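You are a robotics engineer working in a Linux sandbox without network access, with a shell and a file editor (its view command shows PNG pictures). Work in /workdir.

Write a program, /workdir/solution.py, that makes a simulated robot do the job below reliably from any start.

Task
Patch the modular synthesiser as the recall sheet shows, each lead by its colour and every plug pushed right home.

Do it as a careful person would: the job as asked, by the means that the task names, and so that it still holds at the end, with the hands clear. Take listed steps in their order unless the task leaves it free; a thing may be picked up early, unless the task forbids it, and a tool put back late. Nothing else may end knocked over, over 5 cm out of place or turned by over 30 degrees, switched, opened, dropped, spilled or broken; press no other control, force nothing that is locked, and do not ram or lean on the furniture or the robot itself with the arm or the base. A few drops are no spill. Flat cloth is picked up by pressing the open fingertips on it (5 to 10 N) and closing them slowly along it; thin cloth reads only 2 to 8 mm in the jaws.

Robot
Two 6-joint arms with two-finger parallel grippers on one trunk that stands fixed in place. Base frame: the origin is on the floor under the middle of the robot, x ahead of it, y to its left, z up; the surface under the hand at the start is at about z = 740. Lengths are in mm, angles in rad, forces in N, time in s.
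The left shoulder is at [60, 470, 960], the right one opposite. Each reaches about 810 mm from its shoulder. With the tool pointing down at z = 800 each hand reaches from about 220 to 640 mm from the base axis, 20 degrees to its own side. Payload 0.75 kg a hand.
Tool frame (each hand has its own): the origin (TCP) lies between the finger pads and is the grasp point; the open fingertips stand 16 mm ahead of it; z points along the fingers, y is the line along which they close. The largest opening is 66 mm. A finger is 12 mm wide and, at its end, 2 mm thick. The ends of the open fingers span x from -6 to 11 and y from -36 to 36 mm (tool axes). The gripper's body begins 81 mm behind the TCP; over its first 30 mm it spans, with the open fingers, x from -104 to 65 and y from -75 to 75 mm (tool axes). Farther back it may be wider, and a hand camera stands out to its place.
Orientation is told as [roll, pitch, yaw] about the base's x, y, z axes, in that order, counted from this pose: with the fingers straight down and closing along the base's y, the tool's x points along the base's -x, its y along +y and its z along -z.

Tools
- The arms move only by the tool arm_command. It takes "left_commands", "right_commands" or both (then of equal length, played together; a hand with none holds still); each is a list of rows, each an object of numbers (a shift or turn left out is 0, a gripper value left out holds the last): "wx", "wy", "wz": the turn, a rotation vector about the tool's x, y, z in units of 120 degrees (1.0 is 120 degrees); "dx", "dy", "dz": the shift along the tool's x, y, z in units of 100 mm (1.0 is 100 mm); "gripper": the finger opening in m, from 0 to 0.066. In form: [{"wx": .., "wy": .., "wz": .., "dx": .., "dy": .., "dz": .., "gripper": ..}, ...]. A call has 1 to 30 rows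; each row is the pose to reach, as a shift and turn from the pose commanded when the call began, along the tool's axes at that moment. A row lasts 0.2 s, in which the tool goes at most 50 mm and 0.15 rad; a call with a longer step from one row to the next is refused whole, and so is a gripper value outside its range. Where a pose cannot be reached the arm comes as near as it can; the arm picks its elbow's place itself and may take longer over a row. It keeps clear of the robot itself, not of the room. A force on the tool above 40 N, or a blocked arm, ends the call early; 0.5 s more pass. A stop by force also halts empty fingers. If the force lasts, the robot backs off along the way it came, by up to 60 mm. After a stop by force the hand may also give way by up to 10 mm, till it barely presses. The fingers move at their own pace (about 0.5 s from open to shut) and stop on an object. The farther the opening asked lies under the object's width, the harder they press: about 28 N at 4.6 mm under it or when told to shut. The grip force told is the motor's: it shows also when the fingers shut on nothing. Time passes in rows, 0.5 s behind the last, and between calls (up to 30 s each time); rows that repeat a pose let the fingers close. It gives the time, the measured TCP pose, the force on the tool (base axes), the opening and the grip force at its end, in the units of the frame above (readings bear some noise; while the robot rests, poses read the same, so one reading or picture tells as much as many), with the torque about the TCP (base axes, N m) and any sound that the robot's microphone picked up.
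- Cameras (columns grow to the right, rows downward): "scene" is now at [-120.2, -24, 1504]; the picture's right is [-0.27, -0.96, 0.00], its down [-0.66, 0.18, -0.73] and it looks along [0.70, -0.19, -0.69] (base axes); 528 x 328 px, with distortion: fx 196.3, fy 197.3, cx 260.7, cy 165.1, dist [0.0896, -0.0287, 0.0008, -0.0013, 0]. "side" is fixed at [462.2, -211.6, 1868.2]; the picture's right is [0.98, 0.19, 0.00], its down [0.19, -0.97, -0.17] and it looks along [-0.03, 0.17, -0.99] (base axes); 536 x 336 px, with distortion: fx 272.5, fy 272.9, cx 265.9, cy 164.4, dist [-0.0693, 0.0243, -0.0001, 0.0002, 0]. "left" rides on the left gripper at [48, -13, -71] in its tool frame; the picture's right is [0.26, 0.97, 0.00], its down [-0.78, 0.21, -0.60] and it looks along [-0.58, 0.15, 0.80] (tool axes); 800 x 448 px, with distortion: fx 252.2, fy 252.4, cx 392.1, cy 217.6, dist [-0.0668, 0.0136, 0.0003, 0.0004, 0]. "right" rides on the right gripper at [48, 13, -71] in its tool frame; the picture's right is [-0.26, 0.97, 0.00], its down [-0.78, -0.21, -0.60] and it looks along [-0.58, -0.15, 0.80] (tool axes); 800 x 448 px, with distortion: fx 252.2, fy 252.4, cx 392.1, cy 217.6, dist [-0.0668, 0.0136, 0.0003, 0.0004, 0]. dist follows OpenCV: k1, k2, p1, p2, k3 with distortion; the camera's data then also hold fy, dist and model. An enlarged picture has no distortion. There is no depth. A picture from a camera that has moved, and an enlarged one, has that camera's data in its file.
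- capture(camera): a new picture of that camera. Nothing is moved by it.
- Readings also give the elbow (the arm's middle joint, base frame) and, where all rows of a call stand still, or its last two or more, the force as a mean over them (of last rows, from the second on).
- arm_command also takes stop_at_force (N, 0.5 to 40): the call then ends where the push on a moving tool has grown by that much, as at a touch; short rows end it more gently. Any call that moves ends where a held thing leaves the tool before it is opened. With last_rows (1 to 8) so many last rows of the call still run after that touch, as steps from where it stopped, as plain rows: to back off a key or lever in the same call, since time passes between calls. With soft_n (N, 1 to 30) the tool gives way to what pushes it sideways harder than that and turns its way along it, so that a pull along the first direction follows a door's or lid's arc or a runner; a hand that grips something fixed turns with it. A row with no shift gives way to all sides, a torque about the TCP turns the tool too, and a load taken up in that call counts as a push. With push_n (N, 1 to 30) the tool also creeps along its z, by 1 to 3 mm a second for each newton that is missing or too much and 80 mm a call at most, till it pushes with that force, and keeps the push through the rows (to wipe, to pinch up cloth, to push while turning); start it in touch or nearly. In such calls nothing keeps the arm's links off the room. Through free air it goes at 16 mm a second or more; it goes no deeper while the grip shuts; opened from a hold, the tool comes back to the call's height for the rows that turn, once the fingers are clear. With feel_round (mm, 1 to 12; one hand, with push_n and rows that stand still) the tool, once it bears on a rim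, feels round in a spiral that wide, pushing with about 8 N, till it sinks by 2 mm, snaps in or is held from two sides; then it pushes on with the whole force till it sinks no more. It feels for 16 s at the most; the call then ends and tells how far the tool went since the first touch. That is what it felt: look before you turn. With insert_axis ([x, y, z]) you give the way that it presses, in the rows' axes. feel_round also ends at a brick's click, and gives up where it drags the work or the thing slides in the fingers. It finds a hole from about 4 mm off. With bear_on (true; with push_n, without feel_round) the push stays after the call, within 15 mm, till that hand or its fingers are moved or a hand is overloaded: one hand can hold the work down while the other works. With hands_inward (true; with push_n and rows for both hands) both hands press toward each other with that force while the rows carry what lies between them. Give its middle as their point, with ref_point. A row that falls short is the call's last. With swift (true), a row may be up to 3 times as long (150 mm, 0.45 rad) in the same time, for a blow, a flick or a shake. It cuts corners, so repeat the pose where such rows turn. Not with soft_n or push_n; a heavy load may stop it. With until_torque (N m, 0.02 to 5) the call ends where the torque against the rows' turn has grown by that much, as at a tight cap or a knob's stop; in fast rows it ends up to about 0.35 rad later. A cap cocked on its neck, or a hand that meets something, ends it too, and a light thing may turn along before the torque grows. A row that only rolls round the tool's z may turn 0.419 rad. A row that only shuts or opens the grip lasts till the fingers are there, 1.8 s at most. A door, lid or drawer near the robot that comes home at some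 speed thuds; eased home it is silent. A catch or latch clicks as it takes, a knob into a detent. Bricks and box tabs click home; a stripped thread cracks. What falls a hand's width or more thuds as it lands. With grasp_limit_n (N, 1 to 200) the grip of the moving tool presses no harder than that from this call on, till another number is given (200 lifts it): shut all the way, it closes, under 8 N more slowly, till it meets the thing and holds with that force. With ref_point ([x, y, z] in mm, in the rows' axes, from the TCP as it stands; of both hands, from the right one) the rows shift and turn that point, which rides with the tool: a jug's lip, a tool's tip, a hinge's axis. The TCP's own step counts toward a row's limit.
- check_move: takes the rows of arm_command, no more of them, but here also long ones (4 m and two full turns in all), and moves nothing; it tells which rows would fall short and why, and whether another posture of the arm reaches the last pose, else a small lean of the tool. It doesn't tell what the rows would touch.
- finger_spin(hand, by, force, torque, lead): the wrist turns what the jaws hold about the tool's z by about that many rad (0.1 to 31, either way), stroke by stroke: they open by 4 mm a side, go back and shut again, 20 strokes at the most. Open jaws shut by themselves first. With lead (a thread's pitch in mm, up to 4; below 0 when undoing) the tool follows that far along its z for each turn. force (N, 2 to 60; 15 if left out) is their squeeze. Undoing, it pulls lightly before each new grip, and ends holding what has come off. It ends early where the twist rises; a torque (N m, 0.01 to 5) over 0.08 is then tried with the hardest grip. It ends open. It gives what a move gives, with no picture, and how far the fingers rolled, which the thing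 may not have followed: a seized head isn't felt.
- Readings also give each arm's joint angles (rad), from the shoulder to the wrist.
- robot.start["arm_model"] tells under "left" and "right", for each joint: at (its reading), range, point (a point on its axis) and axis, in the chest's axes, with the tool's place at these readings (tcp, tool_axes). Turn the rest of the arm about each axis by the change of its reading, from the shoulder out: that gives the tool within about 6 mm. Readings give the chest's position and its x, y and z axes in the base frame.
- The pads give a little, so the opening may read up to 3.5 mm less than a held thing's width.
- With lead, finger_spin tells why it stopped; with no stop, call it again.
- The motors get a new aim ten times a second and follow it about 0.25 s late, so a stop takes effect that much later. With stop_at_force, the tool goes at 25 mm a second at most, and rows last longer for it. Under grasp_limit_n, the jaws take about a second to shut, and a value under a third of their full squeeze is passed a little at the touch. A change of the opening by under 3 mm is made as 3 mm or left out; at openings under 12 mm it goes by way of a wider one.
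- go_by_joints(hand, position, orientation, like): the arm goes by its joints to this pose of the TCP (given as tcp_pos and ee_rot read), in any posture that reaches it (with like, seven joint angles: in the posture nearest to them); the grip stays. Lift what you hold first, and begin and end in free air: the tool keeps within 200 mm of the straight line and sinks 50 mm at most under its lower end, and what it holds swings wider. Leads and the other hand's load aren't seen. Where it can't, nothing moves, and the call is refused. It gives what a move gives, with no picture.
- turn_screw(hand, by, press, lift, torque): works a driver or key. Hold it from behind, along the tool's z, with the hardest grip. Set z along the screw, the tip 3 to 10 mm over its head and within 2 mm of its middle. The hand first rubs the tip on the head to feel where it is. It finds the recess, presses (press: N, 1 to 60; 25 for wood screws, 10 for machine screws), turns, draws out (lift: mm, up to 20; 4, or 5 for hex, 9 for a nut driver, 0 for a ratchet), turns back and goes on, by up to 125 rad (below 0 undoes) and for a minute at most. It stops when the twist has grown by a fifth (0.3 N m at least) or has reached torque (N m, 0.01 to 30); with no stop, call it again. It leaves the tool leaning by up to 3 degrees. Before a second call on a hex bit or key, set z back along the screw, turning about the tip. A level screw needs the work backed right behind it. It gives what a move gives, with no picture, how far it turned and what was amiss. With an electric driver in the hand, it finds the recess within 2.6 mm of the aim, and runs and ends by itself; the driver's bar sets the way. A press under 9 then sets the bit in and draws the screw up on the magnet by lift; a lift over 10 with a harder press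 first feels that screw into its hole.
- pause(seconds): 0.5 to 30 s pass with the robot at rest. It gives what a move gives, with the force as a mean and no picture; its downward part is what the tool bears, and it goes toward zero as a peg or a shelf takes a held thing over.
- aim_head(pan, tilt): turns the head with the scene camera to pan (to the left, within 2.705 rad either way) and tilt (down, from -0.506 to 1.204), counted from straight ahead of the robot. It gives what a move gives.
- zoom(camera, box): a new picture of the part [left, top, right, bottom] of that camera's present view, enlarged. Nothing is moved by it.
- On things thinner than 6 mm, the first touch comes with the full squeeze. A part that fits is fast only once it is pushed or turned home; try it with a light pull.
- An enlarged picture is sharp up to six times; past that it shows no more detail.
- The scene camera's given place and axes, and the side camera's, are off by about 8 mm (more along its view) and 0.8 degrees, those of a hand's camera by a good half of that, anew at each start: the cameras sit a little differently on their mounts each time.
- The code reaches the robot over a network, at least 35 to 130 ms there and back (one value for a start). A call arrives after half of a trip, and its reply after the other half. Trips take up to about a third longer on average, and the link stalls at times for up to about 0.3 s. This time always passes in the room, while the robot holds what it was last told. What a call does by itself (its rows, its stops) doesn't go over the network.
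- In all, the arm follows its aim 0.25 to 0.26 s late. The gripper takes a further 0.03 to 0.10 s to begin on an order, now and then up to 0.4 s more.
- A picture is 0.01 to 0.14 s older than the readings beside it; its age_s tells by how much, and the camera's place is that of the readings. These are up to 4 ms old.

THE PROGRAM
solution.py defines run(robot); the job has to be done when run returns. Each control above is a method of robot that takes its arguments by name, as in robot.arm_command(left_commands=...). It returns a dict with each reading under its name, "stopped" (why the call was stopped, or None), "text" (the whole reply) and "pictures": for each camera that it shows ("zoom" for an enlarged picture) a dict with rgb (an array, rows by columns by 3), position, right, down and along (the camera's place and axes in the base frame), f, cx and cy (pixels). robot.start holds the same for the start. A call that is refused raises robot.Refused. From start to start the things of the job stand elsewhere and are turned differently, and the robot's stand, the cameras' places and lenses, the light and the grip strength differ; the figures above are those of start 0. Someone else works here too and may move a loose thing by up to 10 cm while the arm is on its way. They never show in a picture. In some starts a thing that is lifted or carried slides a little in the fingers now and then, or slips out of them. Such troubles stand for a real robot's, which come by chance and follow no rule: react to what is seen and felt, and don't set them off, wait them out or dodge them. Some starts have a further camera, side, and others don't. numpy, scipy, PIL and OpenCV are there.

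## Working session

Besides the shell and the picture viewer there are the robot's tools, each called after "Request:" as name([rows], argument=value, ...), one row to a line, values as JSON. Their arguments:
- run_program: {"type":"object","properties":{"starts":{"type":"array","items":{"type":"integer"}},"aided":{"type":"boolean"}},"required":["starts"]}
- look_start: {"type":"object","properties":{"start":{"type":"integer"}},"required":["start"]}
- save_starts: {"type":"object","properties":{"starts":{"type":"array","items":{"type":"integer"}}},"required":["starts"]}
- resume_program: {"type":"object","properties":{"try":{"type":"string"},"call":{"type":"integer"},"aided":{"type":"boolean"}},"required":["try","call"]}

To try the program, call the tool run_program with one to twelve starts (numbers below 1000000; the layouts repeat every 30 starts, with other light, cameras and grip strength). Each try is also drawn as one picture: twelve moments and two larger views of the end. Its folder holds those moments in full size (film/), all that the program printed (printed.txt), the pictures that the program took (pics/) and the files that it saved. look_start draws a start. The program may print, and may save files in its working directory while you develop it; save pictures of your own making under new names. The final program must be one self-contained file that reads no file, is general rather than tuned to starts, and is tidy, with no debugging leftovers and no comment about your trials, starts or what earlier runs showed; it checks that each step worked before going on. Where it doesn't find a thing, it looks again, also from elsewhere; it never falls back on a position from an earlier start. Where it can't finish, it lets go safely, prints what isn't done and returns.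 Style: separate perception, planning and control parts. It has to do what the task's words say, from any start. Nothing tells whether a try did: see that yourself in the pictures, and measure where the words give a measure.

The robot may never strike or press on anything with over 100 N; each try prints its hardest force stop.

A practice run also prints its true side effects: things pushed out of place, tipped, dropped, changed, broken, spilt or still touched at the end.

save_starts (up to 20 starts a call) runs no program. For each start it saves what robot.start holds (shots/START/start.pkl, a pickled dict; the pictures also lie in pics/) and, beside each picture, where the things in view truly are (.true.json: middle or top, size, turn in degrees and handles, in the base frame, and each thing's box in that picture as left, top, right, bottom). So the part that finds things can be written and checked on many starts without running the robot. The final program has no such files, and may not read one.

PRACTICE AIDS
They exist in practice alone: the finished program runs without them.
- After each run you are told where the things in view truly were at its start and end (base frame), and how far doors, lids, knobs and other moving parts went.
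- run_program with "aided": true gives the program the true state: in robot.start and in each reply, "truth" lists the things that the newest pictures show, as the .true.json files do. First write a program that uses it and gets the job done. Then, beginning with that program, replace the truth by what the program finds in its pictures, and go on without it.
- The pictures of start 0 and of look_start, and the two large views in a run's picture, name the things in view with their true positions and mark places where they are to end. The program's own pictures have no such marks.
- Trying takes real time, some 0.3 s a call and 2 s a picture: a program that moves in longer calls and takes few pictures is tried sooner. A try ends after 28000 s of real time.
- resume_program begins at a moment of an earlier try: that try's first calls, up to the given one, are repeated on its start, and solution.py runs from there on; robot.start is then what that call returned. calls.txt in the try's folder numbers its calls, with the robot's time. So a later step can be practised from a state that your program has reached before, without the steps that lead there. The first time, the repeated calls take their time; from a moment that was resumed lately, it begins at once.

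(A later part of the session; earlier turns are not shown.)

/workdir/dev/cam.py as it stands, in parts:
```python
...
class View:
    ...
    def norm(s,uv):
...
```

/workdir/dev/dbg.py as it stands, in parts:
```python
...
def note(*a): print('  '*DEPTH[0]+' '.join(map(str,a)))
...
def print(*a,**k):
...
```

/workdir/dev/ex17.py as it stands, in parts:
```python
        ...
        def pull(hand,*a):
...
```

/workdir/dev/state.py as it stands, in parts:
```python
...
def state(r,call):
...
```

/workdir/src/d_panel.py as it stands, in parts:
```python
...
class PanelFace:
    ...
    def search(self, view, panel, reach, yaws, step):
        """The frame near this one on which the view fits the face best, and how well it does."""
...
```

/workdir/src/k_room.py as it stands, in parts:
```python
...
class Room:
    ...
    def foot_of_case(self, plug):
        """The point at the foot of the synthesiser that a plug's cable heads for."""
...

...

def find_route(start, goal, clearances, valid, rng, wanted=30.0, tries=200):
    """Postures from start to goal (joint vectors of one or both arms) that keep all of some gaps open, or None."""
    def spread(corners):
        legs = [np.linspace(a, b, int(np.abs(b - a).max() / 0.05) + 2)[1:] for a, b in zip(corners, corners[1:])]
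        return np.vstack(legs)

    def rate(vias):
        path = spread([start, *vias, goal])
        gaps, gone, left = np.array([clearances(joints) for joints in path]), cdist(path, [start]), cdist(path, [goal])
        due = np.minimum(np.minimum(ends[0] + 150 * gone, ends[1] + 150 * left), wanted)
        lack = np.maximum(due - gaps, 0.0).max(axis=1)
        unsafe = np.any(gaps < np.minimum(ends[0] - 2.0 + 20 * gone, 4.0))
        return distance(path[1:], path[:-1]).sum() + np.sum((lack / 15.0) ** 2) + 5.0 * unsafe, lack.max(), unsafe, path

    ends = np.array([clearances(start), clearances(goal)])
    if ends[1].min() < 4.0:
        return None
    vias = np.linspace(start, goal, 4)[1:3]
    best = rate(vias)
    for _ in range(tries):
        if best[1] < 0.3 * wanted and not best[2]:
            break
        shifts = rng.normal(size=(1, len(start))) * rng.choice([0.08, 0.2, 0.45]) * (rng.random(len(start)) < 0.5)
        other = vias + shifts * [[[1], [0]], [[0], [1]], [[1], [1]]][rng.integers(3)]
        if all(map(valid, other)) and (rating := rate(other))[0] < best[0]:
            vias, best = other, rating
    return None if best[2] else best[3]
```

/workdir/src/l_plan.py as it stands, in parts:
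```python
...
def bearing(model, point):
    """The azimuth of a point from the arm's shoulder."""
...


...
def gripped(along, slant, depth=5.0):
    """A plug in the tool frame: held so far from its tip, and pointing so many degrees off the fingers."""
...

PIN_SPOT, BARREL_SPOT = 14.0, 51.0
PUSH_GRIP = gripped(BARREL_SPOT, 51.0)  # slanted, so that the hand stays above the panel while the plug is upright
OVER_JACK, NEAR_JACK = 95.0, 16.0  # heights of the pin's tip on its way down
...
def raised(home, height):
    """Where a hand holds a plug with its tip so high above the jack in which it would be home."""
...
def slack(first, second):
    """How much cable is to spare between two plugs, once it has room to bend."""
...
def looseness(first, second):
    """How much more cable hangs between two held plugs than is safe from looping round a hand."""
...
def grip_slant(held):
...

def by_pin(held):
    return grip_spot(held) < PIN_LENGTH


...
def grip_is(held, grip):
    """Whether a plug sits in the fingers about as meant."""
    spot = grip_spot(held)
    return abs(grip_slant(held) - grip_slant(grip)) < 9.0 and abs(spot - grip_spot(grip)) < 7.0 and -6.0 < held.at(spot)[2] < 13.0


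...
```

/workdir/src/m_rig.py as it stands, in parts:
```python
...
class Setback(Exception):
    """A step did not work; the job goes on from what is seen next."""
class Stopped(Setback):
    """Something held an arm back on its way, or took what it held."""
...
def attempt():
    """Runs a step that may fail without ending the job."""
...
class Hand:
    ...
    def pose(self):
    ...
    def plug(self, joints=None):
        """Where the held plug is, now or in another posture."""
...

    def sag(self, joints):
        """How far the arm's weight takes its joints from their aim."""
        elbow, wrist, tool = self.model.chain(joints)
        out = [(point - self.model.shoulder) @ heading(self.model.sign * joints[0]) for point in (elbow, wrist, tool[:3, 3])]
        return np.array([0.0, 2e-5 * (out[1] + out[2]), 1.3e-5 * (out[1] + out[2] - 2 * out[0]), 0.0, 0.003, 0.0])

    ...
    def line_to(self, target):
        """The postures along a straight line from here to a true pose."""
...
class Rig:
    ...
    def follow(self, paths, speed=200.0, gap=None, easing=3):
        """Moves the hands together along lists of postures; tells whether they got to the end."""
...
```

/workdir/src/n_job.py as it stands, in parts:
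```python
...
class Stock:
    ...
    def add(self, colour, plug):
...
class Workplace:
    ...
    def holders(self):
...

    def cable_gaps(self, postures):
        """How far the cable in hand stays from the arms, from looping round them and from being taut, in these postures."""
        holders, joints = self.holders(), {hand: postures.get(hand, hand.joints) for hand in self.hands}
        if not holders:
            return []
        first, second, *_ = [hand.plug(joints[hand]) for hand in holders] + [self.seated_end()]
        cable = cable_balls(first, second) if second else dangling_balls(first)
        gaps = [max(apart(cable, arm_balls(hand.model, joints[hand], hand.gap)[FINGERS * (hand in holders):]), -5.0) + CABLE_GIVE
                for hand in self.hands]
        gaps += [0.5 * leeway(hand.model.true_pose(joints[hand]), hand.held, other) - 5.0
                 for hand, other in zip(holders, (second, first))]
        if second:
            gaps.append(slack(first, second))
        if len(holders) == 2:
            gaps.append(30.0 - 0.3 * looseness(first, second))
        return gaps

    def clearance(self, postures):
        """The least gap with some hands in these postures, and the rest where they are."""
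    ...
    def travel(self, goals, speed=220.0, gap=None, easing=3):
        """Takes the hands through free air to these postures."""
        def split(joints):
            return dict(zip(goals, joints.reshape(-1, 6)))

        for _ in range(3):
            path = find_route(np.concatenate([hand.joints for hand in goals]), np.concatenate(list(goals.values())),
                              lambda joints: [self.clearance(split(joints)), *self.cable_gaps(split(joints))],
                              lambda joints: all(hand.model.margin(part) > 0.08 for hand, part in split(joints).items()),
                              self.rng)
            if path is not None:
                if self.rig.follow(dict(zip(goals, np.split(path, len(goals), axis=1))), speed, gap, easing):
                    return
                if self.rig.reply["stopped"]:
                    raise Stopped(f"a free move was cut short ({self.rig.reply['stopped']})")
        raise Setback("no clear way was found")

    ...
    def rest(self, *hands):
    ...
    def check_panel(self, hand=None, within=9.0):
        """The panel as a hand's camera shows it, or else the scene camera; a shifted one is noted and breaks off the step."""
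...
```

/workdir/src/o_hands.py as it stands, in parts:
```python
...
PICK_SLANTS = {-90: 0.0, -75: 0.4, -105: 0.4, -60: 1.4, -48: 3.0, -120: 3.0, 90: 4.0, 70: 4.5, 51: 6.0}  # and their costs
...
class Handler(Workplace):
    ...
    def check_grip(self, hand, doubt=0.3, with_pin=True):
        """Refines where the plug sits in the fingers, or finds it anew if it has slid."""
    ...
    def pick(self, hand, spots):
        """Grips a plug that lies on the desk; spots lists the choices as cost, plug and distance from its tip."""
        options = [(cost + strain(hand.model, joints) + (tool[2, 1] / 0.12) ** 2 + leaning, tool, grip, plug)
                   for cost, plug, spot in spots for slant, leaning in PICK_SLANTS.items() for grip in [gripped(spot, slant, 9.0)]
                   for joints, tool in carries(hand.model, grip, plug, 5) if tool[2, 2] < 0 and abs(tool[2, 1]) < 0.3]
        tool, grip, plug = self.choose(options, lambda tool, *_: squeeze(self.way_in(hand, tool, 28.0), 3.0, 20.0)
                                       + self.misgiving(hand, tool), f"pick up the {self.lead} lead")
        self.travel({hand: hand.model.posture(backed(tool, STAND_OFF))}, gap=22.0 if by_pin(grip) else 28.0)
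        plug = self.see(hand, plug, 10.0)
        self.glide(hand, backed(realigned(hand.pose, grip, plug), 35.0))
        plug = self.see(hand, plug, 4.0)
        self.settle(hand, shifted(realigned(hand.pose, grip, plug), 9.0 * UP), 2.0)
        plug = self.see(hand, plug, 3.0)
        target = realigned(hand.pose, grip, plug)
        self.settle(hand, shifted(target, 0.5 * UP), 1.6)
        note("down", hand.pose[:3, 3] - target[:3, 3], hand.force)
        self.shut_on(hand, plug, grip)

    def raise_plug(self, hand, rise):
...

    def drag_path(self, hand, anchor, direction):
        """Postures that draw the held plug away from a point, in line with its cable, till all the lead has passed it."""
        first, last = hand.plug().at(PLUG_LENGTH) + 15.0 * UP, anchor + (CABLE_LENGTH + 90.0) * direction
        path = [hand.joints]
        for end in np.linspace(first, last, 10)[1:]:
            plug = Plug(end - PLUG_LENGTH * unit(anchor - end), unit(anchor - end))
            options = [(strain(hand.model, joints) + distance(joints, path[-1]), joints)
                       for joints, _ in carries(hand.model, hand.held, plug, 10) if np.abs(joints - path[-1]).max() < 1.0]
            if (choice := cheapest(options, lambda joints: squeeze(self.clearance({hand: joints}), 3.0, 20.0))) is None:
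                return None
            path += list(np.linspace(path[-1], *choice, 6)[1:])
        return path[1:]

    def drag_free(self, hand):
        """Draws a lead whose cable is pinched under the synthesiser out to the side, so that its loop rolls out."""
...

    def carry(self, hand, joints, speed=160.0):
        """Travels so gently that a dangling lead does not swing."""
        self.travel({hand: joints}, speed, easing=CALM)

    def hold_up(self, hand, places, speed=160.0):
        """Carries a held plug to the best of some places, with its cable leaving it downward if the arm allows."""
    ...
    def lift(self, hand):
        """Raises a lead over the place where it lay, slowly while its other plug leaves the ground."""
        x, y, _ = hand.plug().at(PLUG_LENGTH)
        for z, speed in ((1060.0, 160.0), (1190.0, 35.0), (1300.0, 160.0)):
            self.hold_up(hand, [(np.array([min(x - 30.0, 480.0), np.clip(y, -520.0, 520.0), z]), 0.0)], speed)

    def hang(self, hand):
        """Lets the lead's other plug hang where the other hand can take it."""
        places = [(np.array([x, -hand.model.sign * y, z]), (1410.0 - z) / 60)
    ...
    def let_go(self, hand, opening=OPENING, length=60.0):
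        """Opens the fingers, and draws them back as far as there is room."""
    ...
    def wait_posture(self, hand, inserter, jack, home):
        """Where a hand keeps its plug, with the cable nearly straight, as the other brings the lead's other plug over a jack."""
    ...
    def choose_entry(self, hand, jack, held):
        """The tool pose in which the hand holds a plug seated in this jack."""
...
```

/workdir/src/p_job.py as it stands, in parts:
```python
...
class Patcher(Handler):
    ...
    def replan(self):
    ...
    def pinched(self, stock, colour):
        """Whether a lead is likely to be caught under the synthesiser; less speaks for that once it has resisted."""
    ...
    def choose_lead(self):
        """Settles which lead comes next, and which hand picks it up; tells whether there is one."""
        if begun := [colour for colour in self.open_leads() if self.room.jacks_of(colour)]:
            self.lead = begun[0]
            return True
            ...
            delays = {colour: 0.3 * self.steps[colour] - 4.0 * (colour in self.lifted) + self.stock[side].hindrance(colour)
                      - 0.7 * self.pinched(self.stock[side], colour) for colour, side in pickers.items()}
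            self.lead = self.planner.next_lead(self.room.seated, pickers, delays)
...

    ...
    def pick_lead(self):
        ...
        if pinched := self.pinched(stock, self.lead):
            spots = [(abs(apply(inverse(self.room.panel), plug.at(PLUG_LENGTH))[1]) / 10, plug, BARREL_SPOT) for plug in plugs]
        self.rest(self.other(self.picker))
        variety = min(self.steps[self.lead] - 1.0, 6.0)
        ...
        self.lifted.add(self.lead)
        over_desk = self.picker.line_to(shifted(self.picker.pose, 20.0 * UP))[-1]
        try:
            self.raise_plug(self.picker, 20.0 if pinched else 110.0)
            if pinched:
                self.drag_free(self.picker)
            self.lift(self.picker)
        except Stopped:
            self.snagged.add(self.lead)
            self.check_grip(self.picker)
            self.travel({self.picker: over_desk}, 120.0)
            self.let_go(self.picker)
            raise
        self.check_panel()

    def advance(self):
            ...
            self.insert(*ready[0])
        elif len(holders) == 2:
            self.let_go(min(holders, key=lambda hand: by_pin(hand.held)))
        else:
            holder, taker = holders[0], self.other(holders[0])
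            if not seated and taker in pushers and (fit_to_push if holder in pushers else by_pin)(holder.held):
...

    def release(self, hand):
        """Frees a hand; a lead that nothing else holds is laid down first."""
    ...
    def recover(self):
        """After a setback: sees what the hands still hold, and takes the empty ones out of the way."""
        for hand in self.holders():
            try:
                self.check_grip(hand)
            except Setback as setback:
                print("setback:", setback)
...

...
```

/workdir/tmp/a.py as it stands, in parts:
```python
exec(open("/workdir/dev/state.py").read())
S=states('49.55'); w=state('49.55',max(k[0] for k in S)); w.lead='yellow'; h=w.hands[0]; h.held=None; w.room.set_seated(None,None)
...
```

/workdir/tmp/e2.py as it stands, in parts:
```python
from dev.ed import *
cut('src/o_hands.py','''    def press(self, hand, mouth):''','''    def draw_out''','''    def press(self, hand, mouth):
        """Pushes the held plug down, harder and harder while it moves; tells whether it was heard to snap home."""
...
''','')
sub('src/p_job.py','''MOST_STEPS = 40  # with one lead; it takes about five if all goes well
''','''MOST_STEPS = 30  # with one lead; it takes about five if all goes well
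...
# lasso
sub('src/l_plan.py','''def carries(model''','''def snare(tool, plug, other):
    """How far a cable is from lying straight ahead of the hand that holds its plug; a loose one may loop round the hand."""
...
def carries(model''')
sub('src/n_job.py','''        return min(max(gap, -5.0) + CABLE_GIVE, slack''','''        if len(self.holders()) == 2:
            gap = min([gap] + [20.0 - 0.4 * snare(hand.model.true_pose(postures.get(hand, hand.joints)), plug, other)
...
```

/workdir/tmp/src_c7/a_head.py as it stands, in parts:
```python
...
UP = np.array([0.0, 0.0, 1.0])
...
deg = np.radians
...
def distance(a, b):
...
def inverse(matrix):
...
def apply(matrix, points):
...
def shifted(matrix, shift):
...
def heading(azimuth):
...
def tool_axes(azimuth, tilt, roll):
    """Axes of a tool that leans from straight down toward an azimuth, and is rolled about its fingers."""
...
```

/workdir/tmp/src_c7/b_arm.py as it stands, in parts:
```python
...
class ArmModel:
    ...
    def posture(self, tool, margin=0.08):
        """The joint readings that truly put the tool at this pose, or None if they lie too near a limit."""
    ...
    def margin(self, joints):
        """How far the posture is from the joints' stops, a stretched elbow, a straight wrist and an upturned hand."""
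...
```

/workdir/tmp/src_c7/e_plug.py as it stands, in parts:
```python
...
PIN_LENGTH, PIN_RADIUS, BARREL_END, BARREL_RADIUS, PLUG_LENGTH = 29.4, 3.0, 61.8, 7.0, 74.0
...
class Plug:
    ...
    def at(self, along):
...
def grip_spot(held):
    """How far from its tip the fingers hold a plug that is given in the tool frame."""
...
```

```bash
cd /workdir && cat dev/ex27.py dev/dbg.py dev/res.py dev/mk.sh dev/ex23.py
```

```text
def job(w,tag):
    side,w.lead,tilt,leans,speed=EXP; hand=w.rig.hands[side]; other=w.other(hand); P=w.room.panel
    if side not in w.stock: w.take_stock(side,False)
    plug=min(w.stock[side].plugs[w.lead],key=lambda p:distance(w.room.foot_of_case(p),hand.model.shoulder))
    w.rest(other); w.pick(hand,[(0.0,plug,BARREL_SPOT)]); w.raise_plug(hand,20.0)
    anchor=w.room.foot_of_case(hand.plug()); note('anchor',anchor,apply(inverse(P),anchor))
    az=bearing(hand.model,anchor)
    def look():
        v=w.rig.look_from_head(apply(P,[[50,-hand.model.sign*100,-20]]),200.0); LOG.append(dict(tag='head',view={a:b for a,b in v.__dict__.items() if a!='rgb'},tint=1.0)); return len(LOG)-1
    for lean in leans:
        zs=np.arange(max(900.,hand.pose[2,3]),1240.,15)
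        path=[hand.model.posture(pose(tool_axes(az,deg(tilt),0),anchor+(z-745)*(UP-math.tan(deg(lean))*heading(az))),0.05) for z in zs]
        note(lean,sum(j is None for j in path)); path=[j for j in path if j is not None]
        path=list(np.linspace(hand.joints,path[0],8)[1:])+path[1:]
        aims=np.array([hand.aim]+hand.aims_along(path))
        for c in timetable({hand:aims},speed,3):
            ok=w.rig.play(c); note(ok,hand.pose[:3,3],hand.force,hand.gap,(hand.aim-hand.joints).round(3).tolist(),look())
            if not ok: break
        if ok or hand.gap<3: break
    with attempt(): w.check_panel()
EXP=('left','yellow',30,(13,20,27),70.0)


import pickle, sys, traceback
np.set_printoptions(precision=1,suppress=True,linewidth=200)
LOG=[]; JOB=[None]; DEPTH=[0]
def now(): return JOB[0].rig.reply['t'] if JOB[0] else 0
def note(*a): print('  '*DEPTH[0]+' '.join(map(str,a)))
def _wrap(cls,name):
    f=getattr(cls,name)
    def g(self,*a,**k):
        JOB[0]=self; d=[x.side if isinstance(x,Hand) else x for x in a if isinstance(x,(Hand,str,int))]
        note(f'>{name}',self.lead,*d,f't={now():.0f} c={NC[0]}'); DEPTH[0]+=1
        try: return f(self,*a,**k)
        finally: DEPTH[0]-=1
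    setattr(cls,name,g)
for _n in 'prepare take_stock pick drag_free lift hang take hand_over insert patch_lead unplug lay_down draw_out reseat inspect recover'.split():
    if hasattr(Patcher,_n): _wrap(Patcher,_n)
NC=[0]; CALLS=[]; _call=Rig.call
def _c(self,name,**k):
    NC[0]+=1; before={h.side:(h.aim,h.joints) for h in self.hands.values()}; r=_call(self,name,**k); CALLS.append((NC[0],name,k,r['text'],before))
    for l in r['text'].split('\n'):
        if 'heard' in l and 'snap' not in l: note('HEARD',l)
        if 'out of reach' in l: note('STOPPED',NC[0],l[:5],l[l.find('(row'):][:120])
    if r.get('stopped'): note('STOPPED',r['stopped'][:90])
    return r
Rig.call=_c
_look=Rig.look
def _l(self,hand,*a,**k):
    v=_look(self,hand,*a,**k); v.n=len(LOG); fr=sys._getframe(1)
    LOG.append(dict(tag=fr.f_code.co_name,up=fr.f_back.f_code.co_name,t=now(),side=hand.side,tint=hand.tint,view={a:b for a,b in v.__dict__.items() if a!='rgb'},tool=hand.pose,truth=self.reply.get('truth'))); return v
Rig.look=_l
_find=find_plug
def find_plug(view,colour,guess,doubt):
    p,s=_find(view,colour,guess,doubt); LOG[view.n].update(colour=colour,guess=(guess.tip,guess.axis),doubt=doubt,plug=(p.tip,p.axis),share=s)
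    if LOG[view.n]['tag']!='check_grip': note(f'fit#{view.n} {s:.2f}',p.at(45.)-guess.at(45.),f'{np.degrees(angle_between(p.axis,guess.axis)):.1f}')
    return p,s
def stash(w): pickle.dump(dict(P=w.room.panel,S=w.room.sheet,patch=w.patch,err={h.side:h.model.errors for h in w.hands},tm={h.side:h.model.told_mount for h in w.hands},tint={h.side:h.tint for h in w.hands}),open('cal.pkl','wb'))
def snapshot(w,tag):
    for cam in ('side','scene'):
        try: v=View(next(iter(w.rig.robot.capture(camera=cam)['pictures'].values())))
        except Exception: continue
        p=np.r_[w.room.panel[:2,3],900.]; c=v.project(p); half=v.size*min(300*v.scale_at(p)/v.size[1],1)/2*1.5; half=np.minimum(half,v.size/2); c=np.clip(c,half,v.size-half)
        z=View(next(iter(w.rig.robot.zoom(camera=cam,box=[int(a) for a in np.r_[c-half,c+half]])['pictures'].values()))); NC[0]+=2
        LOG.append(dict(tag='snap',what=tag,t=now(),cam=cam,view={a:b for a,b in z.__dict__.items() if a!='rgb'},tint=1.0))
import base64, zlib
STATES={}
def _enc(o):
    if isinstance(o,np.random.Generator): return o
    if type(o).__name__ in ('Patcher','Rig','Hand','ArmModel','View','Room','Block','Stock','Plug','PanelFace'):
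        return ('@',type(o).__name__,{k:_enc(v) for k,v in o.__dict__.items() if k not in ('robot','reply','rgb','planner','picker') and not (k=='hands' and isinstance(v,list))})
    if type(o) is dict: return {k:_enc(v) for k,v in o.items()}
    if type(o) is list: return [_enc(v) for v in o]
    return o
def _dec(o):
    if type(o) is tuple and len(o)==3 and isinstance(o[0],str) and o[0]=='@':
        x=object.__new__(globals()[o[1]]); x.__dict__.update({k:_dec(v) for k,v in o[2].items()}); return x
    if type(o) is dict: return {k:_dec(v) for k,v in o.items()}
    if type(o) is list: return [_dec(v) for v in o]
    return o
def keep(w,tag): STATES[NC[0],tag]=zlib.compress(pickle.dumps((_enc(w),w.picker and w.picker.side,NC[0],tag,w.rig.reply['t'])),1)
SETBACKS=[0]; MOST=[14]; _print=print
def print(*a,**k):
    SETBACKS[0]+=a[:1]==('setback:',); _print(*a,**k)
def _keeper(name):
    f=getattr(Patcher,name)
    def g(self,*a,**k):
        keep(self,name)
        if SETBACKS[0]>MOST[0]: raise RuntimeError('too many setbacks')
        return f(self,*a,**k)
    setattr(Patcher,name,g)
for _n in ('advance','choose_lead','inspect'): _keeper(_n)
RESUME=None
def restore(robot):
    e,picker,NC[0],tag,t=pickle.loads(zlib.decompress(base64.b64decode(RESUME))); w=_dec(e)
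    w.rig.robot=robot; w.rig.reply=dict(t=t,stopped=None); w.hands=list(w.rig.hands.values()); w.picker=w.rig.hands.get(picker); JOB[0]=w
    for k,v in DEFAULTS().items(): w.__dict__.setdefault(k,v)
    w.rig.__dict__.setdefault('snaps',0); w.rig.__dict__.setdefault('caution',1)
    if 'head' not in w.rig.__dict__: w.rig.head=View(robot.capture(camera='scene')['pictures']['scene']); NC[0]+=1
    w.replan(); return w,tag
def DEFAULTS(): return dict(head_error=None,snagged=set(),loose=set(),failed_poses=collections.defaultdict(list),tried_entries=collections.defaultdict(list))
def job(w,tag):
    if tag=='advance': w.patch_lead()
    w.work(); w.free_hands(); print('END',now(),w.undone())
def run(robot):
    w,tag=restore(robot) if RESUME else (Patcher(robot),None); JOB[0]=w; t0=time.time()
    try: job(w,tag)
    except Exception as e:
        print('FAILED',now(),repr(e),[f'{f.name}:{f.lineno}' for f in traceback.extract_tb(e.__traceback__) if f.name!='g'][-6:])
    finally:
        if w.room.sheet is not None: stash(w); snapshot(w,'end')
        pickle.dump(STATES,open('states.pkl','wb'))
        pickle.dump(LOG,open('log.pkl','wb')); pickle.dump(CALLS,open('calls.pkl','wb')); print(' '*2400+'\n'+f'seated {len(w.room.seated)} t {now()} real {time.time()-t0:.0f}')
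# usage: res.py run.start [call [exNN]] : lists the kept states, or builds a solution.py that goes on from one
import sys,pickle,base64,glob,os
a=sys.argv[1].split('.'); d=sorted(glob.glob(f'/workdir/runs/{int(a[0]):03d}_start{a[1] if len(a)>1 else "*"}'))[0]; S=pickle.load(open(d+'/states.pkl','rb'))
if len(sys.argv)<3: print(' '.join(f'{c}{t[0]}' for c,t in S)); sys.exit()
k=[k for k in S if k[0]==int(sys.argv[2])][-1]; os.system('/workdir/dev/mk.sh '+(sys.argv[3] if len(sys.argv)>3 else ''))
open('/workdir/solution.py','a').write('\nRESUME=%r\n'%base64.b64encode(S[k]).decode()); print(os.path.basename(d),k,len(S[k]))
#!/bin/bash
cd /workdir; cat src/*.py dev/dbg.py ${1:+dev/$1.py} > solution.py; python3 -m py_compile solution.py && wc -l solution.py

def job(w,tag): w.patch_lead(); print('loose',w.loose)
def snapshot(*a): pass
```

```bash
cd /workdir && cat > dev/depth.py <<'EOF'
import re,glob,sys,collections
rows=[]
for d in sorted(sum((glob.glob(f'runs/{r}_start*') for r in sys.argv[1:]),[])):
    try: L=open(d+'/printed.txt').read().split('\n')
    except: continue
    last={}; 
    for i,l in enumerate(L):
        m=re.search(r'grip#\d+ (\w+)',l)
        if m: side=m.group(1)
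        m=re.search(r'holds at ([\d.-]+) slant ([\d.-]+) \[\s*([\d.-]+)\s+([\d.-]+)\s*\] ([\d.]+)',l)
        if m: cur=tuple(map(float,m.groups()))
        if re.match(r'\s*push 8 ',l):
            j=i; ps=[]
            while re.match(r'\s*push',L[j]): ps.append(L[j]); j+=1
            rows.append((cur[3],cur[0],cur[1],'True' in ps[-1],d))
b=collections.defaultdict(lambda:[0,0])
for r in rows: b[round(r[0]/1.5)*1.5][r[3]]+=1
for k in sorted(b): print(k,b[k])
print('spot'); b=collections.defaultdict(lambda:[0,0])
for r in rows: b[round(r[1]/2)*2][r[3]]+=1
for k in sorted(b): print(k,b[k])
EOF
ls runs | sed 's/_start.*//' | uniq -c | awk '$1>3{printf "%s(%s) ",$2,$1}'; echo; python3 dev/depth.py 050 046 047 048 049; grep -n "^CABLE_LENGTH\|^PLUG_LENGTH\|def grip_spot" -A2 src/*.py | head -30
```

```text
018(10) 022(6) 026(4) 028(4) 034(6) 039(4) 040(4) 043(4) 049(12) 050(12) 
-3.0 [0, 1]
-1.5 [0, 3]
0.0 [0, 2]
1.5 [0, 9]
3.0 [3, 36]
4.5 [7, 98]
6.0 [4, 57]
7.5 [1, 35]
9.0 [4, 9]
10.5 [0, 7]
12.0 [0, 4]
13.5 [1, 1]
spot
44 [0, 3]
46 [5, 8]
48 [4, 20]
50 [6, 102]
52 [5, 99]
54 [0, 22]
56 [0, 6]
58 [0, 2]
src/e_plug.py:12:CABLE_LENGTH, CABLE_BEND = 345.0, 34.0
src/e_plug.py-13-GOOD_FIT = 0.55  # the least share of a plug's outline that has to lie on edges in the picture
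src/e_plug.py-14-PROFILE = np.array([(0.0, 1.8), (1.5, PIN_RADIUS), (PIN_LENGTH, PIN_RADIUS), (PIN_LENGTH, 6.05), (30.9, BARREL_RADIUS),
--
src/e_plug.py:204:def grip_spot(held):
src/e_plug.py-205-    """How far from its tip the fingers hold a plug that is given in the tool frame."""
src/e_plug.py-206-    return held.tip[0] / -held.axis[0]
```

```bash
cd /workdir && grep -n "no clear way" -B14 runs/050_start85/printed.txt | cut -c1-170 | head -70
```

```text
277-    swing 0.4
278-    hangs [ 261.1  129.3 1036.7] [-0.  -0.2  1. ] [ -9.6  14.3 -10.9]
279-    chose at 1.68
280-    fit#147 0.92 [-0.7 -3.1  2. ] 2.9
281-    fit#148 0.99 [ 0.5  0.4 -0.2] 0.7
282-    fit#149 0.91 [-0.4 -0.9 -0.1] 0.5
283-    grip#150 right 1.5 0.89
284-    holds at 50.7 slant 50.3 [0.1 4.9] 13.0
285-  plan yellow [('left', 0), ('right', 2)]
286-  >insert yellow left 0 t=590 c=410
287-    chose at 0.12
288-    azimuth -8 [ 1.   0.8  1.4 -1.3  0.7  1.9]
289-    chose at 0.12
290-    chose at 7.37
291:setback: no clear way was found
292-  >recover yellow t=590 c=414
293-    grip#153 left 0.3 0.67
294-    holds at 50.7 slant 52.6 [ 0.3 10.9] 12.3
295-    grip#154 right 0.3 0.93
296-    holds at 50.7 slant 50.3 [0.1 4.9] 13.0
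297-    panel check 0.75 [0. 0.]
298-  plan yellow [('left', 0), ('right', 2)]
299-  >insert yellow left 0 t=590 c=417
300-    chose at 0.12
301-    azimuth -8 [ 1.   0.8  1.4 -1.3  0.7  1.9]
302-    chose at 0.12
303-    chose at 6.85
304:setback: no clear way was found
305-  >recover yellow t=590 c=421
306-    grip#157 left 0.3 0.69
307-    holds at 50.7 slant 52.5 [ 0.3 10.8] 12.3
308-    grip#158 right 0.3 0.92
309-    holds at 50.6 slant 50.4 [0.1 5. ] 13.0
310-    panel check 0.75 [0. 0.]
311-  plan yellow [('left', 0), ('right', 2)]
312-  >insert yellow left 0 t=590 c=424
313-    chose at 0.12
314-    azimuth -8 [ 1.   0.8  1.4 -1.3  0.7  1.9]
315-    chose at 0.12
316-    chose at 8.67
317:setback: no clear way was found
```

```bash
cd /workdir && sed -n 232,276p runs/050_start85/printed.txt | cut -c1-150; echo ...; sed -n 317,345p runs/050_start85/printed.txt | cut -c1-150; python3 dev/res.py 50.85
```

```text
    grip#127 left 0.3 0.87
    holds at 50.4 slant 51.8 [ 0.1 11.4] 12.5
    panel check 0.76 [0. 0.]
  plan yellow [('left', 0), ('right', 2)]
  >hang yellow left t=524 c=364
    chose at 1.45
  grip#128 left 0.3 0.85
  holds at 50.5 slant 52.4 [ 0.2 11.1] 12.5
  >take yellow right 2 t=529 c=366
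    chose at 0.12
    chose at 1.65
    fit#129 0.89 [-9.5 -4.2 -9.3] 18.1
    fit#130 0.90 [-9.6 -3.6 -9.4] 16.7
    fit#131 0.90 [-9.6 -3.6 -9.4] 16.8
    swing 0.4
    hangs [ 226.7   74.6 1038.1] [ 0.3 -0.1  1. ] [-9.6 -3.8 -9.4]
    chose at 1.56
    fit#132 0.96 [-1.   7.4 -4.4] 4.1
    fit#133 0.98 [-0.3  0.   0.3] 0.1
    fit#134 0.65 [8.6 2.3 0.1] 11.6
    receded 8.8
    fit#135 0.65 [ 2.1 -2.7 -0.8] 5.3
    grip#136 right 1.5 0.55
    grip#136 right 4.0 0.83
    holds at 44.2 slant 52.9 [ 0.2 17.6] 12.5
setback: the right hand got a poor grip on the yellow plug
  >recover yellow t=552 c=386
    grip#139 left 0.3 0.81
    holds at 50.5 slant 52.6 [ 0.1 11.2] 12.3
    panel check 0.76 [0. 0.]
  plan yellow [('left', 0), ('right', 2)]
  >hang yellow left t=559 c=391
    chose at 1.72
  grip#140 left 0.3 0.69
  holds at 50.6 slant 52.8 [ 0.2 11. ] 12.3
  >take yellow right 2 t=565 c=393
    chose at 0.12
    chose at 1.62
    fit#141 0.91 [ -7.   22.5 -13.3] 12.8
    fit#142 0.89 [-10.9  17.6 -13.8] 12.0
    fit#143 0.94 [ -9.7  19.1 -13.3] 13.2
    swing 3.6
    fit#144 0.88 [-0.5 -5.8  2.8] 2.3
    fit#145 0.89 [-0.3 -5.3  2.5] 1.5
    fit#146 0.88 [-0.4 -5.2  2.4] 1.2
...
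setback: no clear way was found
  >recover yellow t=590 c=428
    grip#161 left 0.3 0.71
    holds at 50.7 slant 52.6 [ 0.3 10.8] 12.3
    grip#162 right 0.3 0.93
    holds at 50.6 slant 50.4 [0.1 4.9] 13.0
    panel check 0.75 [0. 0.]
  HEARD heard: thud
  >lay_down yellow right t=700 c=435
    chose at 1.00
    chose at 0.00
    chose at 0.00
    chose at 0.00
>take_stock yellow left False t=723 c=447
  lying left {'blue': [[491, 146, 747], [488, 102, 747]], 'red': [[595, 372, 747], [570, 335, 747]]} {'blue': 0.0, 'red': 0.0}
>take_stock yellow right False t=728 c=451
  lying right {'yellow': [[346, -421, 749], [507, -473, 747]], 'white': [[550, -405, 748], [551, -449, 748]], 'purple': [[606, -499, 748], [607, -544,
>patch_lead yellow t=736 c=456
  plan yellow [('left', 2), ('left', 0)]
  >pick yellow right t=736 c=456
    chose at 4.48
    fit#169 0.90 [-1.4 -0.1  6. ] 2.5
    fit#170 0.91 [-0.1  0.  -1.9] 0.8
    fit#171 0.90 [ 0.1 -0.  -0.9] 0.3
    down [-0.7  0.1 -0.1] [0.6 0.5 1.7]
    grip#172 right 1.5 0.75
    holds at 52.2 slant -90.0 [0.2 8.2] 12.3
  grip#173 right 0.3 0.76
  holds at 52.9 slant -90.2 [0.2 8.8] 12.3
44c 53a 68a 86a 105a 125a 149c 153a 179c 188a 214c 223a 249c 258a 285c 294a 312a 337a 364a 391a 410a 417a 424a 447c 456a 471a 485a 502a 532a 547a 564a 593a 616c 620a 635a 654a 671a 690a 724a 746a 762a 789a
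```

```bash
cd /workdir && cat dev/state.py | head -40; sed -n 195,285p src/e_plug.py
```

```text
exec(open("/workdir/dev/load.py").read())
import zlib
exec(open('/workdir/dev/dbg.py').read().split('import base64, zlib')[1].split('def keep')[0])
def states(r): return pickle.load(open(rundir(r)+'/states.pkl','rb'))
def state(r,call):
    S=states(r); k=max((k for k in S if k[0]<=call),key=lambda k:k[0]); e,picker,_,tag,t=pickle.loads(zlib.decompress(S[k])); w=_dec(e)
    w.hands=list(w.rig.hands.values()); w.picker=w.rig.hands.get(picker); return w
def calls(r): return pickle.load(open(rundir(r)+'/calls.pkl','rb'))
def rowpose(row): return pose(turn(np.array([row['wx'],row['wy'],row['wz']])*deg(120)),np.array([row['dx'],row['dy'],row['dz']])*100)
def reading(text,key):
    for l in text.split('\n'):
        if l.startswith(key+':'): return np.array(eval(l.split(':',1)[1]))
    """A prior that holds a plug midway between the fingers, and near a given place in the tool frame."""
    def errors(plug):
        plug = plug.moved(into)
        return np.r_[(plug.at(spot) - held.at(spot) * [1, 0, 1]) / [shift, 0.5, shift],
                     (plug.axis - held.axis * [1, 0, 1]) / [tilt, 0.012, tilt]]
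    into, spot = inverse(tool), grip_spot(held)
    return errors


def grip_spot(held):
    """How far from its tip the fingers hold a plug that is given in the tool frame."""
    return held.tip[0] / -held.axis[0]


def lying_plugs(view, colour, middle, half):
    """The plugs of a colour that lie on a level top, within so many mm (x, y) of a place on it."""
    plugs = []
    for guess in sketch_plugs(view, colour, pose(place=middle + BARREL_RADIUS * UP), *half):
        plug, share = fit_plug(view, colour, guess, near_guess(guess, np.array([5.0, 5.0, 1.0]), np.array([0.2, 0.2, 0.04])))
        if share > GOOD_FIT:
            plugs.append(plug)
    return plugs


def outline_kernels():
    """Weights over a plug's picture (1 mm cells) for edges along it, for edges across it, and for its colour."""
    along, across = np.mgrid[-3:88, -9:10].astype(float)
    radius = np.interp(along, *PROFILE.T, left=-9.0, right=2.6)
    side, barrel = np.exp(-(np.abs(across) - radius) ** 2), (along > 33) & (along < 62) & (np.abs(across) < 5)
    ends = np.exp(-(along - PIN_LENGTH) ** 2) * (np.abs(across) < 7) + np.exp(-along ** 2) * (np.abs(across) < 3)
    return side / side.sum(), 0.4 * ends / ends.sum() - 0.5 * barrel / barrel.sum(), 0.6 * barrel / barrel.sum()


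def outlined_plugs(view, colour, guess, doubt):
    """Rough plugs round a guess, found by their edges; the likeliest first."""
    side = unit(np.cross(guess.at(45.0) - view.eye, guess.axis))
    frame = pose(np.c_[guess.axis, side, np.cross(guess.axis, side)], guess.at(45.0))
    image = cv2.GaussianBlur(view.rgb, (0, 0), max(0.4 * view.scale_at(guess.at(45.0)), 0.5))
    images = np.sqrt(image + 4.0), likeness(image, colour).astype(np.float32)
    sizes = np.exp(np.linspace(-1, 1, 5) * min(doubt / distance(view.eye, guess.at(45.0)), 0.4))
    reach, kernels, found = round(1.6 * doubt + 6), outline_kernels(), []
    xs, ys = np.arange(-48.0 - reach, 43.0 + reach), np.arange(-9.0 - reach, 10.0 + reach)
    for angle, size in itertools.product(deg(np.linspace(-1, 1, 11) * (12.0 + doubt / 2)), sizes):
        turned = frame @ pose(turn_z(angle))
        flat, like = (view.flatten(image, turned, size * xs, size * ys) for image in images)
        layers = [ramp(np.linalg.norm(np.gradient(flat, axis=axis), axis=2), 0.1, 0.6) for axis in (1, 0)] + [like]
        merits = sum(cv2.matchTemplate(layer.astype(np.float32), kernel.astype(np.float32), cv2.TM_CCORR)
                     for layer, kernel in zip(layers, kernels))
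        spot = np.subtract(np.unravel_index(np.argmax(merits), merits.shape), reach)
        barrel = view.eye + (apply(turned, [*size * spot, 0.0]) - view.eye) / size
        found.append((merits.max(), Plug(barrel - 45.0 * turned[:3, 0], turned[:3, 0])))
    plugs = []
    for _, plug in sorted(found, key=lambda item: -item[0]):
        if all(distance(plug.at(45.0), other.at(45.0)) > 8.0 for other in plugs):
            plugs.append(plug)
    return plugs[:4]


def find_plug(view, colour, guess, doubt):
    """The plug within about so many mm of a guess, and how well it fits."""
    plug, share = fit_plug(view, colour, guess, near_guess(guess, doubt, 0.03 * doubt))
    if share > 0.8 or (share > GOOD_FIT and doubt < 5.0):
        return plug, share
    fits = [fit_plug(view, colour, rough, near_guess(rough, doubt, 0.4), (5.0, 4.0, 3.0, 1.5))
            for rough in outlined_plugs(view, colour, guess, doubt)]
    return max([(plug, share + 0.03)] + fits, key=lambda fit: fit[1])


def standing_plug(view, colour, mouth):
    """The plug of this colour that stands in a jack, home or not; None if it does not show there."""
    fits = []
    for proud in (0.0, 6.0, 12.0, 18.0, 24.0):
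        guess = Plug(mouth + (proud - PIN_LENGTH) * UP, UP)
        fits.append(fit_plug(view, colour, guess, near_guess(guess, np.array([0.7, 0.7, 4.0]), 0.02), (4.0, 1.5), False))
    plug, share = max(fits, key=lambda fit: fit[1])
    note(f"standing {colour} {share:.2f}", plug.at(PIN_LENGTH) - mouth, np.degrees(plug.axis[:2]))
    return plug if share > GOOD_FIT else None


def lead_marks(view, colours, middle, half):
    """Where each lead lies on the desk, as points, and for each pair the area in which the second lies across the first."""
    frame, (xs, ys) = pose(place=[*middle[:2], TABLE_Z + 4.0]), (np.arange(-size, size) for size in half)
    masks = {colour: (view.flatten(likeness(view.rgb, colour).astype(np.float32), frame, xs, ys) > 0.5).astype(np.uint8)
             for colour in colours}
    disc = cv2.getStructuringElement(cv2.MORPH_ELLIPSE, (15, 15))
    bridged = {colour: cv2.morphologyEx(mask, cv2.MORPH_CLOSE, disc) for colour, mask in masks.items()}
    points = {colour: apply(frame, np.insert(np.argwhere(mask[::2, ::2]) * 2.0 - half, 2, 0.0, axis=1))
              for colour, mask in masks.items()}
    return points, collections.Counter({(under, over): int((bridged[under] & masks[over]).sum())
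                                        for under, over in itertools.permutations(colours, 2)})
```

```bash
cd /workdir && cat > tmp/q1.py <<'EOF'
exec(open('/workdir/dev/state.py').read())
w=state('50.85',410); w.replan(); L,R=w.hands
print('start',np.round([w.clearance({L:L.joints,R:R.joints}),*w.cable_gaps({})],1),L.plug().at(69),R.plug().at(69))
home=w.choose_entry(L,0,L.held)
for k in range(3):
    goals={L:L.model.posture(raised(home,OVER_JACK)),R:w.wait_posture(R,L,0,home)}
    print('goal',np.round([w.clearance(goals),*w.cable_gaps(goals)],1),L.plug(goals[L]).at(69),R.plug(goals[R]).at(69))
    for s in np.linspace(0,1,7):
        g={h:h.joints+(goals[h]-h.joints)*s for h in goals}; print('  ',np.round([w.clearance(g),*w.cable_gaps(g)],0))
print(w.room.seated,w.room.panel[:3,3])
EOF
python3 tmp/q1.py
```

```text
start [108.6  35.   47.8 136.2  85.  -20.8  30. ] [ 272.77   70.57 1409.71] [ 259.5   117.7  1061.56]
goal [ 78.3  73.2  67.1 120.4 109.1  36.2  28.2] [488.76  29.8  964.  ] [ 633.22 -159.97 1010.93]
   [109.  35.  48. 136.  85. -21.  30.]
   [23.  5. 37. 74. 29. 36. 30.]
   [-20.   5.  21.   9.  33. 104.  13.]
   [  1.  20.  10.  51.  41. 167.  -7.]
   [ 10.  32.  17.  47.  51. 166.  -6.]
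   [ 45.  45.  44.  83.  75. 106.  10.]
   [ 78.  73.  67. 120. 109.  36.  28.]
goal [ 78.3  65.6  68.6 121.  116.3  43.2  28.9] [488.76  29.8  964.  ] [ 627.64 -153.93 1054.38]
   [109.  35.  48. 136.  85. -21.  30.]
   [20.  5. 39. 73. 27. 42. 30.]
   [-30.   5.  25.   7.  27. 115.  10.]
   [-14.   6.  12.  46.  46. 173.  -7.]
   [ 41.  27.  18.  41.  61. 162.  -3.]
   [ 61.  36.  48.  78.  85. 105.  13.]
   [ 78.  66.  69. 121. 116.  43.  29.]
goal [ 78.3  75.   65.7 123.8 110.6  33.7  29.3] [488.76  29.8  964.  ] [ 671.4  -125.7  1022.65]
   [109.  35.  48. 136.  85. -21.  30.]
   [19.  5. 36. 74. 27. 36. 30.]
   [-30.   5.  19.   8.  36.  94.  16.]
   [ -3.  17.   5.  58.  46. 141.   1.]
   [ 28.  31.   6.  55.  57. 145.   0.]
   [ 67.  46.  39.  86.  79. 100.  12.]
   [ 78.  75.  66. 124. 111.  34.  29.]
{4: 'green', 10: 'green'} [ 445.93 -110.25  800.  ]
```

```bash
cd /workdir && cat > tmp/q1.py <<'EOF'
exec(open('/workdir/dev/state.py').read())
import time
w=state('50.85',410); w.replan(); L,R=w.hands
home=w.choose_entry(L,0,L.held)
src=open('/workdir/src/k_room.py').read(); src=src[src.index('def find_route'):src.index('# ---',src.index('def find_route'))]
new=src.replace('def find_route','def find_route2').replace('''    vias = np.linspace(start, goal, 4)[1:3]
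    best = rate(vias)
''','''    vias = np.linspace(start, goal, 4)[1:3]
    best = rate(vias)
    for lead in (-0.3,-0.15,0.15,0.3):
        o=np.linspace(start, goal, 4)[1:3]+lead*np.repeat([1,-1],6)*(goal-start)
        r=rate(o); print('   seed',lead,round(r[0],1),r[2],round(best[0],1))
        if r[0]<best[0]: vias,best=o,r
''')
exec(new)
for k in range(3):
    goals={L:L.model.posture(raised(home,OVER_JACK)),R:w.wait_posture(R,L,0,home)}
    split=lambda j:dict(zip(goals,j.reshape(-1,6)))
    for f,len_ in ((find_route2,0),(find_route,12)):
        t=time.time()
        p=f(np.r_[L.joints,R.joints],np.concatenate(list(goals.values())),lambda j:[w.clearance(split(j)),*(np.array(w.cable_gaps(split(j)))+len_*np.array([1,1,1,1,0,1]))],lambda j:all(h.model.margin(q)>0.08 for h,q in split(j).items()),w.rng)
        print(f.__name__,p is not None and np.min([[w.clearance(split(j)),*w.cable_gaps(split(j))] for j in p],axis=0).round(),round(time.time()-t))
EOF
python3 tmp/q1.py
```

```text
Traceback (most recent call last):
  File "/workdir/tmp/q1.py", line 5, in <module>
    src=open('/workdir/src/k_room.py').read(); src=src[src.index('def find_route'):src.index('# ---',src.index('def find_route'))]
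                                                                                   ~~~~~~~~~^^^^^^^^^^^^^^^^^^^^^^^^^^^^^^^^^^^^^
ValueError: substring not found
```

```bash
cd /workdir && sed -i "s/src=src\[src.index('def find_route'):.*$/src=src[src.index('def find_route'):]/" tmp/q1.py && python3 tmp/q1.py
```

```text
   seed -0.3 2459.9 True 414.5
   seed -0.15 140.9 True 414.5
   seed 0.15 772.0 True 140.9
   seed 0.3 802.5 True 140.9
find_route2 False 15
find_route [67. 26. 50. -4. 78. -8. 13.] 14
   seed -0.3 10451.5 True 404.5
   seed -0.15 2788.0 True 404.5
   seed 0.15 281.4 True 404.5
   seed 0.3 423.2 True 281.4
find_route2 [ 59.  27.  25.  90.  37. -15.  20.] 18
find_route [ 26.  26.  27.  16.  51. -13.  14.] 14
   seed -0.3 2524.7 True 449.5
   seed -0.15 181.7 True 449.5
   seed 0.15 780.1 True 181.7
   seed 0.3 788.2 True 181.7
find_route2 False 15
find_route [ 38.  32.  40.   4.  85. -13.  10.] 15
```

```bash
cd /workdir && cp -r src tmp/src_c8 && cat > tmp/e1.py <<'EOF'
from dev.ed import *
import re
# lenient third try of a route
sub('src/n_job.py','''    def cable_gaps(self, postures):
        """How far the cable in hand stays from the arms, from looping round them and from being taut, in these postures."""''','''    def cable_gaps(self, postures, lenience=0.0):
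        """How far the cable in hand stays from the arms, from looping round them and from being taut, in these postures."""''')
sub('src/n_job.py','''        if second:
            gaps.append(slack(first, second))
        if len(holders) == 2:
            gaps.append(30.0 - 0.3 * looseness(first, second))
        return gaps
''','''        if len(holders) == 2:
            gaps.append(30.0 - 0.3 * looseness(first, second))
        return [gap + lenience for gap in gaps] + ([slack(first, second)] if second else [])
''')
sub('src/n_job.py','''        for _ in range(3):
            path = find_route(''','''        for lenience in (0.0, 4.0, 12.0):
            path = find_route(''')
sub('src/n_job.py','*self.cable_gaps(split(joints))],','*self.cable_gaps(split(joints), lenience)],')
# hoist
s=open('src/o_hands.py').read()
a=s.index('    def drag_path('); b=s.index('    def carry(')
s=s[:a]+'''    def hoist_path(self, hand, anchor, lean):
        """Postures that take the hand up from a point on the desk, leaning toward its shoulder: so the arm pulls hardest."""
        azimuth, heights = bearing(hand.model, anchor), np.linspace(max(hand.pose[2, 3], 900.0), HOIST_Z, 24) - anchor[2]
        for tilt in deg([30, 40, 50, 60, 20, 70]):
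            path = [hand.model.posture(pose(tool_axes(azimuth, tilt, 0.0), place), 0.05)
                    for place in anchor + np.outer(heights, UP - math.tan(lean) * heading(azimuth))]
            if all(joints is not None and self.clearance({hand: joints}) > 10.0 for joints in path):
                note("hoist", round(np.degrees(lean)), round(np.degrees(tilt)))
                return [*np.linspace(hand.joints, path[0], 8)[1:-1], *path]
        return None

    def hoist(self, hand):
        """Draws a lead whose cable is pinched under the synthesiser out in one steady pull."""
        anchor = self.room.foot_of_case(hand.plug())
        note("anchor", anchor)
        for lean in deg([13, 20, 27]):
            if path := self.hoist_path(hand, anchor, lean):
                went_on = self.rig.follow({hand: path}, 70.0)
                note("hoisted", went_on, hand.pose[:3, 3], hand.force, hand.gap)
                if hand.gap < 2.0:
                    break
                if went_on and not hand.held_back():
                    return
        raise Stopped(f"the {self.lead} lead did not come out from under the synthesiser")

'''+s[b:]
s=re.sub(r'DRAGS = .*\n','HOIST_Z = 1240.0  # from this height a whole lead hangs clear of the desk\n',s)
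s=s.replace('''            self.hold_up(hand, [(np.array([min(x - 30.0, 480.0), np.clip(y, -520.0, 520.0), z]), 0.0)], speed)
''','''            self.hold_up(hand, [(np.array([min(x - 30.0, 480.0), np.clip(y, -520.0, 520.0), z]), 0.0)], speed)
            if hand.held_back():
                raise Stopped(f"something holds the {self.lead} lead back")
''')
s=s.replace('''for slant, leaning in PICK_SLANTS.items() for grip in [gripped(spot, slant, 9.0)]
''','''for slant, leaning in PICK_SLANTS.items() for grip in [desk_grip(spot, slant)]
''')
open('src/o_hands.py','w').write(s)
sub('src/l_plan.py','''PIN_SPOT, BARREL_SPOT = 14.0, 51.0
''','''def desk_grip(along, slant):
    """A grip on a lying plug, as deep as the desk lets the fingers go."""
    return gripped(along, slant, 9.0 + 7.0 * math.cos(deg(slant)) ** 2)


PIN_SPOT, BARREL_SPOT = 14.0, 51.0
''')
sub('src/l_plan.py','''    spot = grip_spot(held)
    return abs(grip_slant(held) - grip_slant(grip)) < 9.0 and abs(spot - grip_spot(grip)) < 7.0 and -6.0 < held.at(spot)[2] < 13.0
''','''    return (abs(grip_slant(held) - grip_slant(grip)) < 9.0 and abs(grip_spot(held) - grip_spot(grip)) < 7.0
            and -6.0 < grip_depth(held) < max(grip_depth(grip) + 4.0, 12.5))
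''')
sub('src/l_plan.py','''def by_pin(held):''','''def grip_depth(held):
    return held.at(grip_spot(held))[2]


def by_pin(held):''')
sub('src/m_rig.py','''    def sag(self, joints):''','''    def held_back(self):
        """Whether more pulls on the hand than its joints' friction and a lead's weight account for."""
        return np.linalg.norm(self.force) > 14.0

    def sag(self, joints):''')
sub('src/p_job.py','''            spots = [(abs(apply(inverse(self.room.panel), plug.at(PLUG_LENGTH))[1]) / 10, plug, BARREL_SPOT) for plug in plugs]
''','''            spots = [(distance(self.room.foot_of_case(plug), self.picker.model.shoulder) / 20, plug, BARREL_SPOT) for plug in plugs]
''')
sub('src/p_job.py','''        over_desk = self.picker.line_to(shifted(self.picker.pose, 20.0 * UP))[-1]
        try:
            self.raise_plug(self.picker, 20.0 if pinched else 110.0)
            if pinched:
                self.drag_free(self.picker)
            self.lift(self.picker)
        except Stopped:
            self.snagged.add(self.lead)
            self.check_grip(self.picker)
            self.travel({self.picker: over_desk}, 120.0)
            self.let_go(self.picker)
            raise
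        self.check_panel()
''','''        self.lift_off(self.picker, pinched)
        self.check_panel()

    def lift_off(self, hand, pinched):
        """Raises the lead that has just been gripped, or puts it back if it is held down."""
        grip, over_desk = hand.held, hand.line_to(shifted(hand.pose, 20.0 * UP))[-1]
        try:
            self.raise_plug(hand, 20.0 if pinched else 110.0)
            if pinched:
                self.hoist(hand)
                self.check_grip(hand)
            else:
                self.lift(hand)
        except Stopped:
            self.snagged.add(self.lead)
            if hand.gap > 2.0:
                with attempt():
                    self.travel({hand: over_desk}, 120.0)
            self.let_go(hand)
            raise
        if pinched and not grip_is(hand.held, grip):
            self.release(hand)
            raise Setback(f"the {self.lead} plug has turned in the fingers")
''')
sub('src/p_job.py','- 0.7 * self.pinched(','- 1.5 * self.pinched(')
sub('src/p_job.py','''        for hand in self.holders():
            self.release(hand)
        with attempt():
            self.rest(*self.hands)''','''        for hand in sorted(self.holders(), key=lambda hand: hand.pose[2, 3]):
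            self.release(hand)
        with attempt():
            self.rest(*self.hands)''')
sub('dev/dbg.py','drag_free','hoist')
EOF
python3 tmp/e1.py 2>&1 | tail; PYTHONPATH=. python3 tmp/e1.py 2>&1 | tail -3; grep -c hoist src/*.py; for s in 88 102 99 98 70; do echo $s; python3 dev/res.py 50.$s; done
```

```text
    f=_f(f); s=open(f).read(); assert s.count(a)>=1,(f,a); open(f,'w').write(s.replace(a,b,n))
                                      ^^^^^^^^^^^^^
AssertionError: ('/workdir/src/n_job.py', '    def cable_gaps(self, postures):\n        """How far the cable in hand stays from the arms, from looping round them and from being taut, in these postures."""')
src/a_head.py:0
src/b_arm.py:0
src/c_view.py:0
src/d_panel.py:0
src/e_plug.py:0
src/f_sheet.py:0
src/k_room.py:0
src/l_plan.py:0
src/m_rig.py:0
src/n_job.py:0
src/o_hands.py:5
src/p_job.py:1
88
44c 53a 74a 89a 103a 117a 136a 159c 163a 210c 219a 248c 257a 285c 294a 322c 331a 359c 368a 396c 405a 433c 442a 470a 477a 484a 502a 523a 535a
102
44c 53a 86c 121a 133c 168a 180c 215a 231a 245a 257a 277a 292a 316c 345a 361a 376a 394a 410a 435c 465a 481a 495a 513a 531a 563c 592a 604c 639a 651c 686a 698c 733a 745c 780a 798a 812a 824a 844a 868c 897a 909c 944a 956c 991a 1011a 1035a 1052a 1069a 1084a 1101a 1165a 1189c 1219a 1231c 1266a 1278c 1313a 1325c
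99
44c 53a 70a 85a 100a 119a 147c 151a 167a 183a 202a 219a 245c 249a 267a 284a 299a 311a 343a 364a 392c 396a 414a 438a 458a 479a 495a 521c 525a 546a 560a 577a 594a 609a 630a 653c 657a 675a 689a 703a 716a 734a 757c 757i
98
44c 53a 71a 86a 100a 114a 138a 163c 167a 192c 201a 217a 234a 253a 269a 293c 297a 313a 337a 351a 368a 380a 399a 425c 429a 448a 465a 493a 509a 533c 537a 559a 576a 590a 611a 635c 639a 655a 674a 689a 710a 734c 734i
70
45c 54a 82c 91a 120c 129a 149a 164a 180a 192a 219a 246c 250a 272a 287a 306a 327a 351c 355a 371a 390a 409a 425a 456c 460a 477a 492a 509a 525a 550c 554a 579c 588a 610a 626a 642a 658a 676a 711a 736c 740a 757a 774a 791a 805a 826a 848c 848i
```

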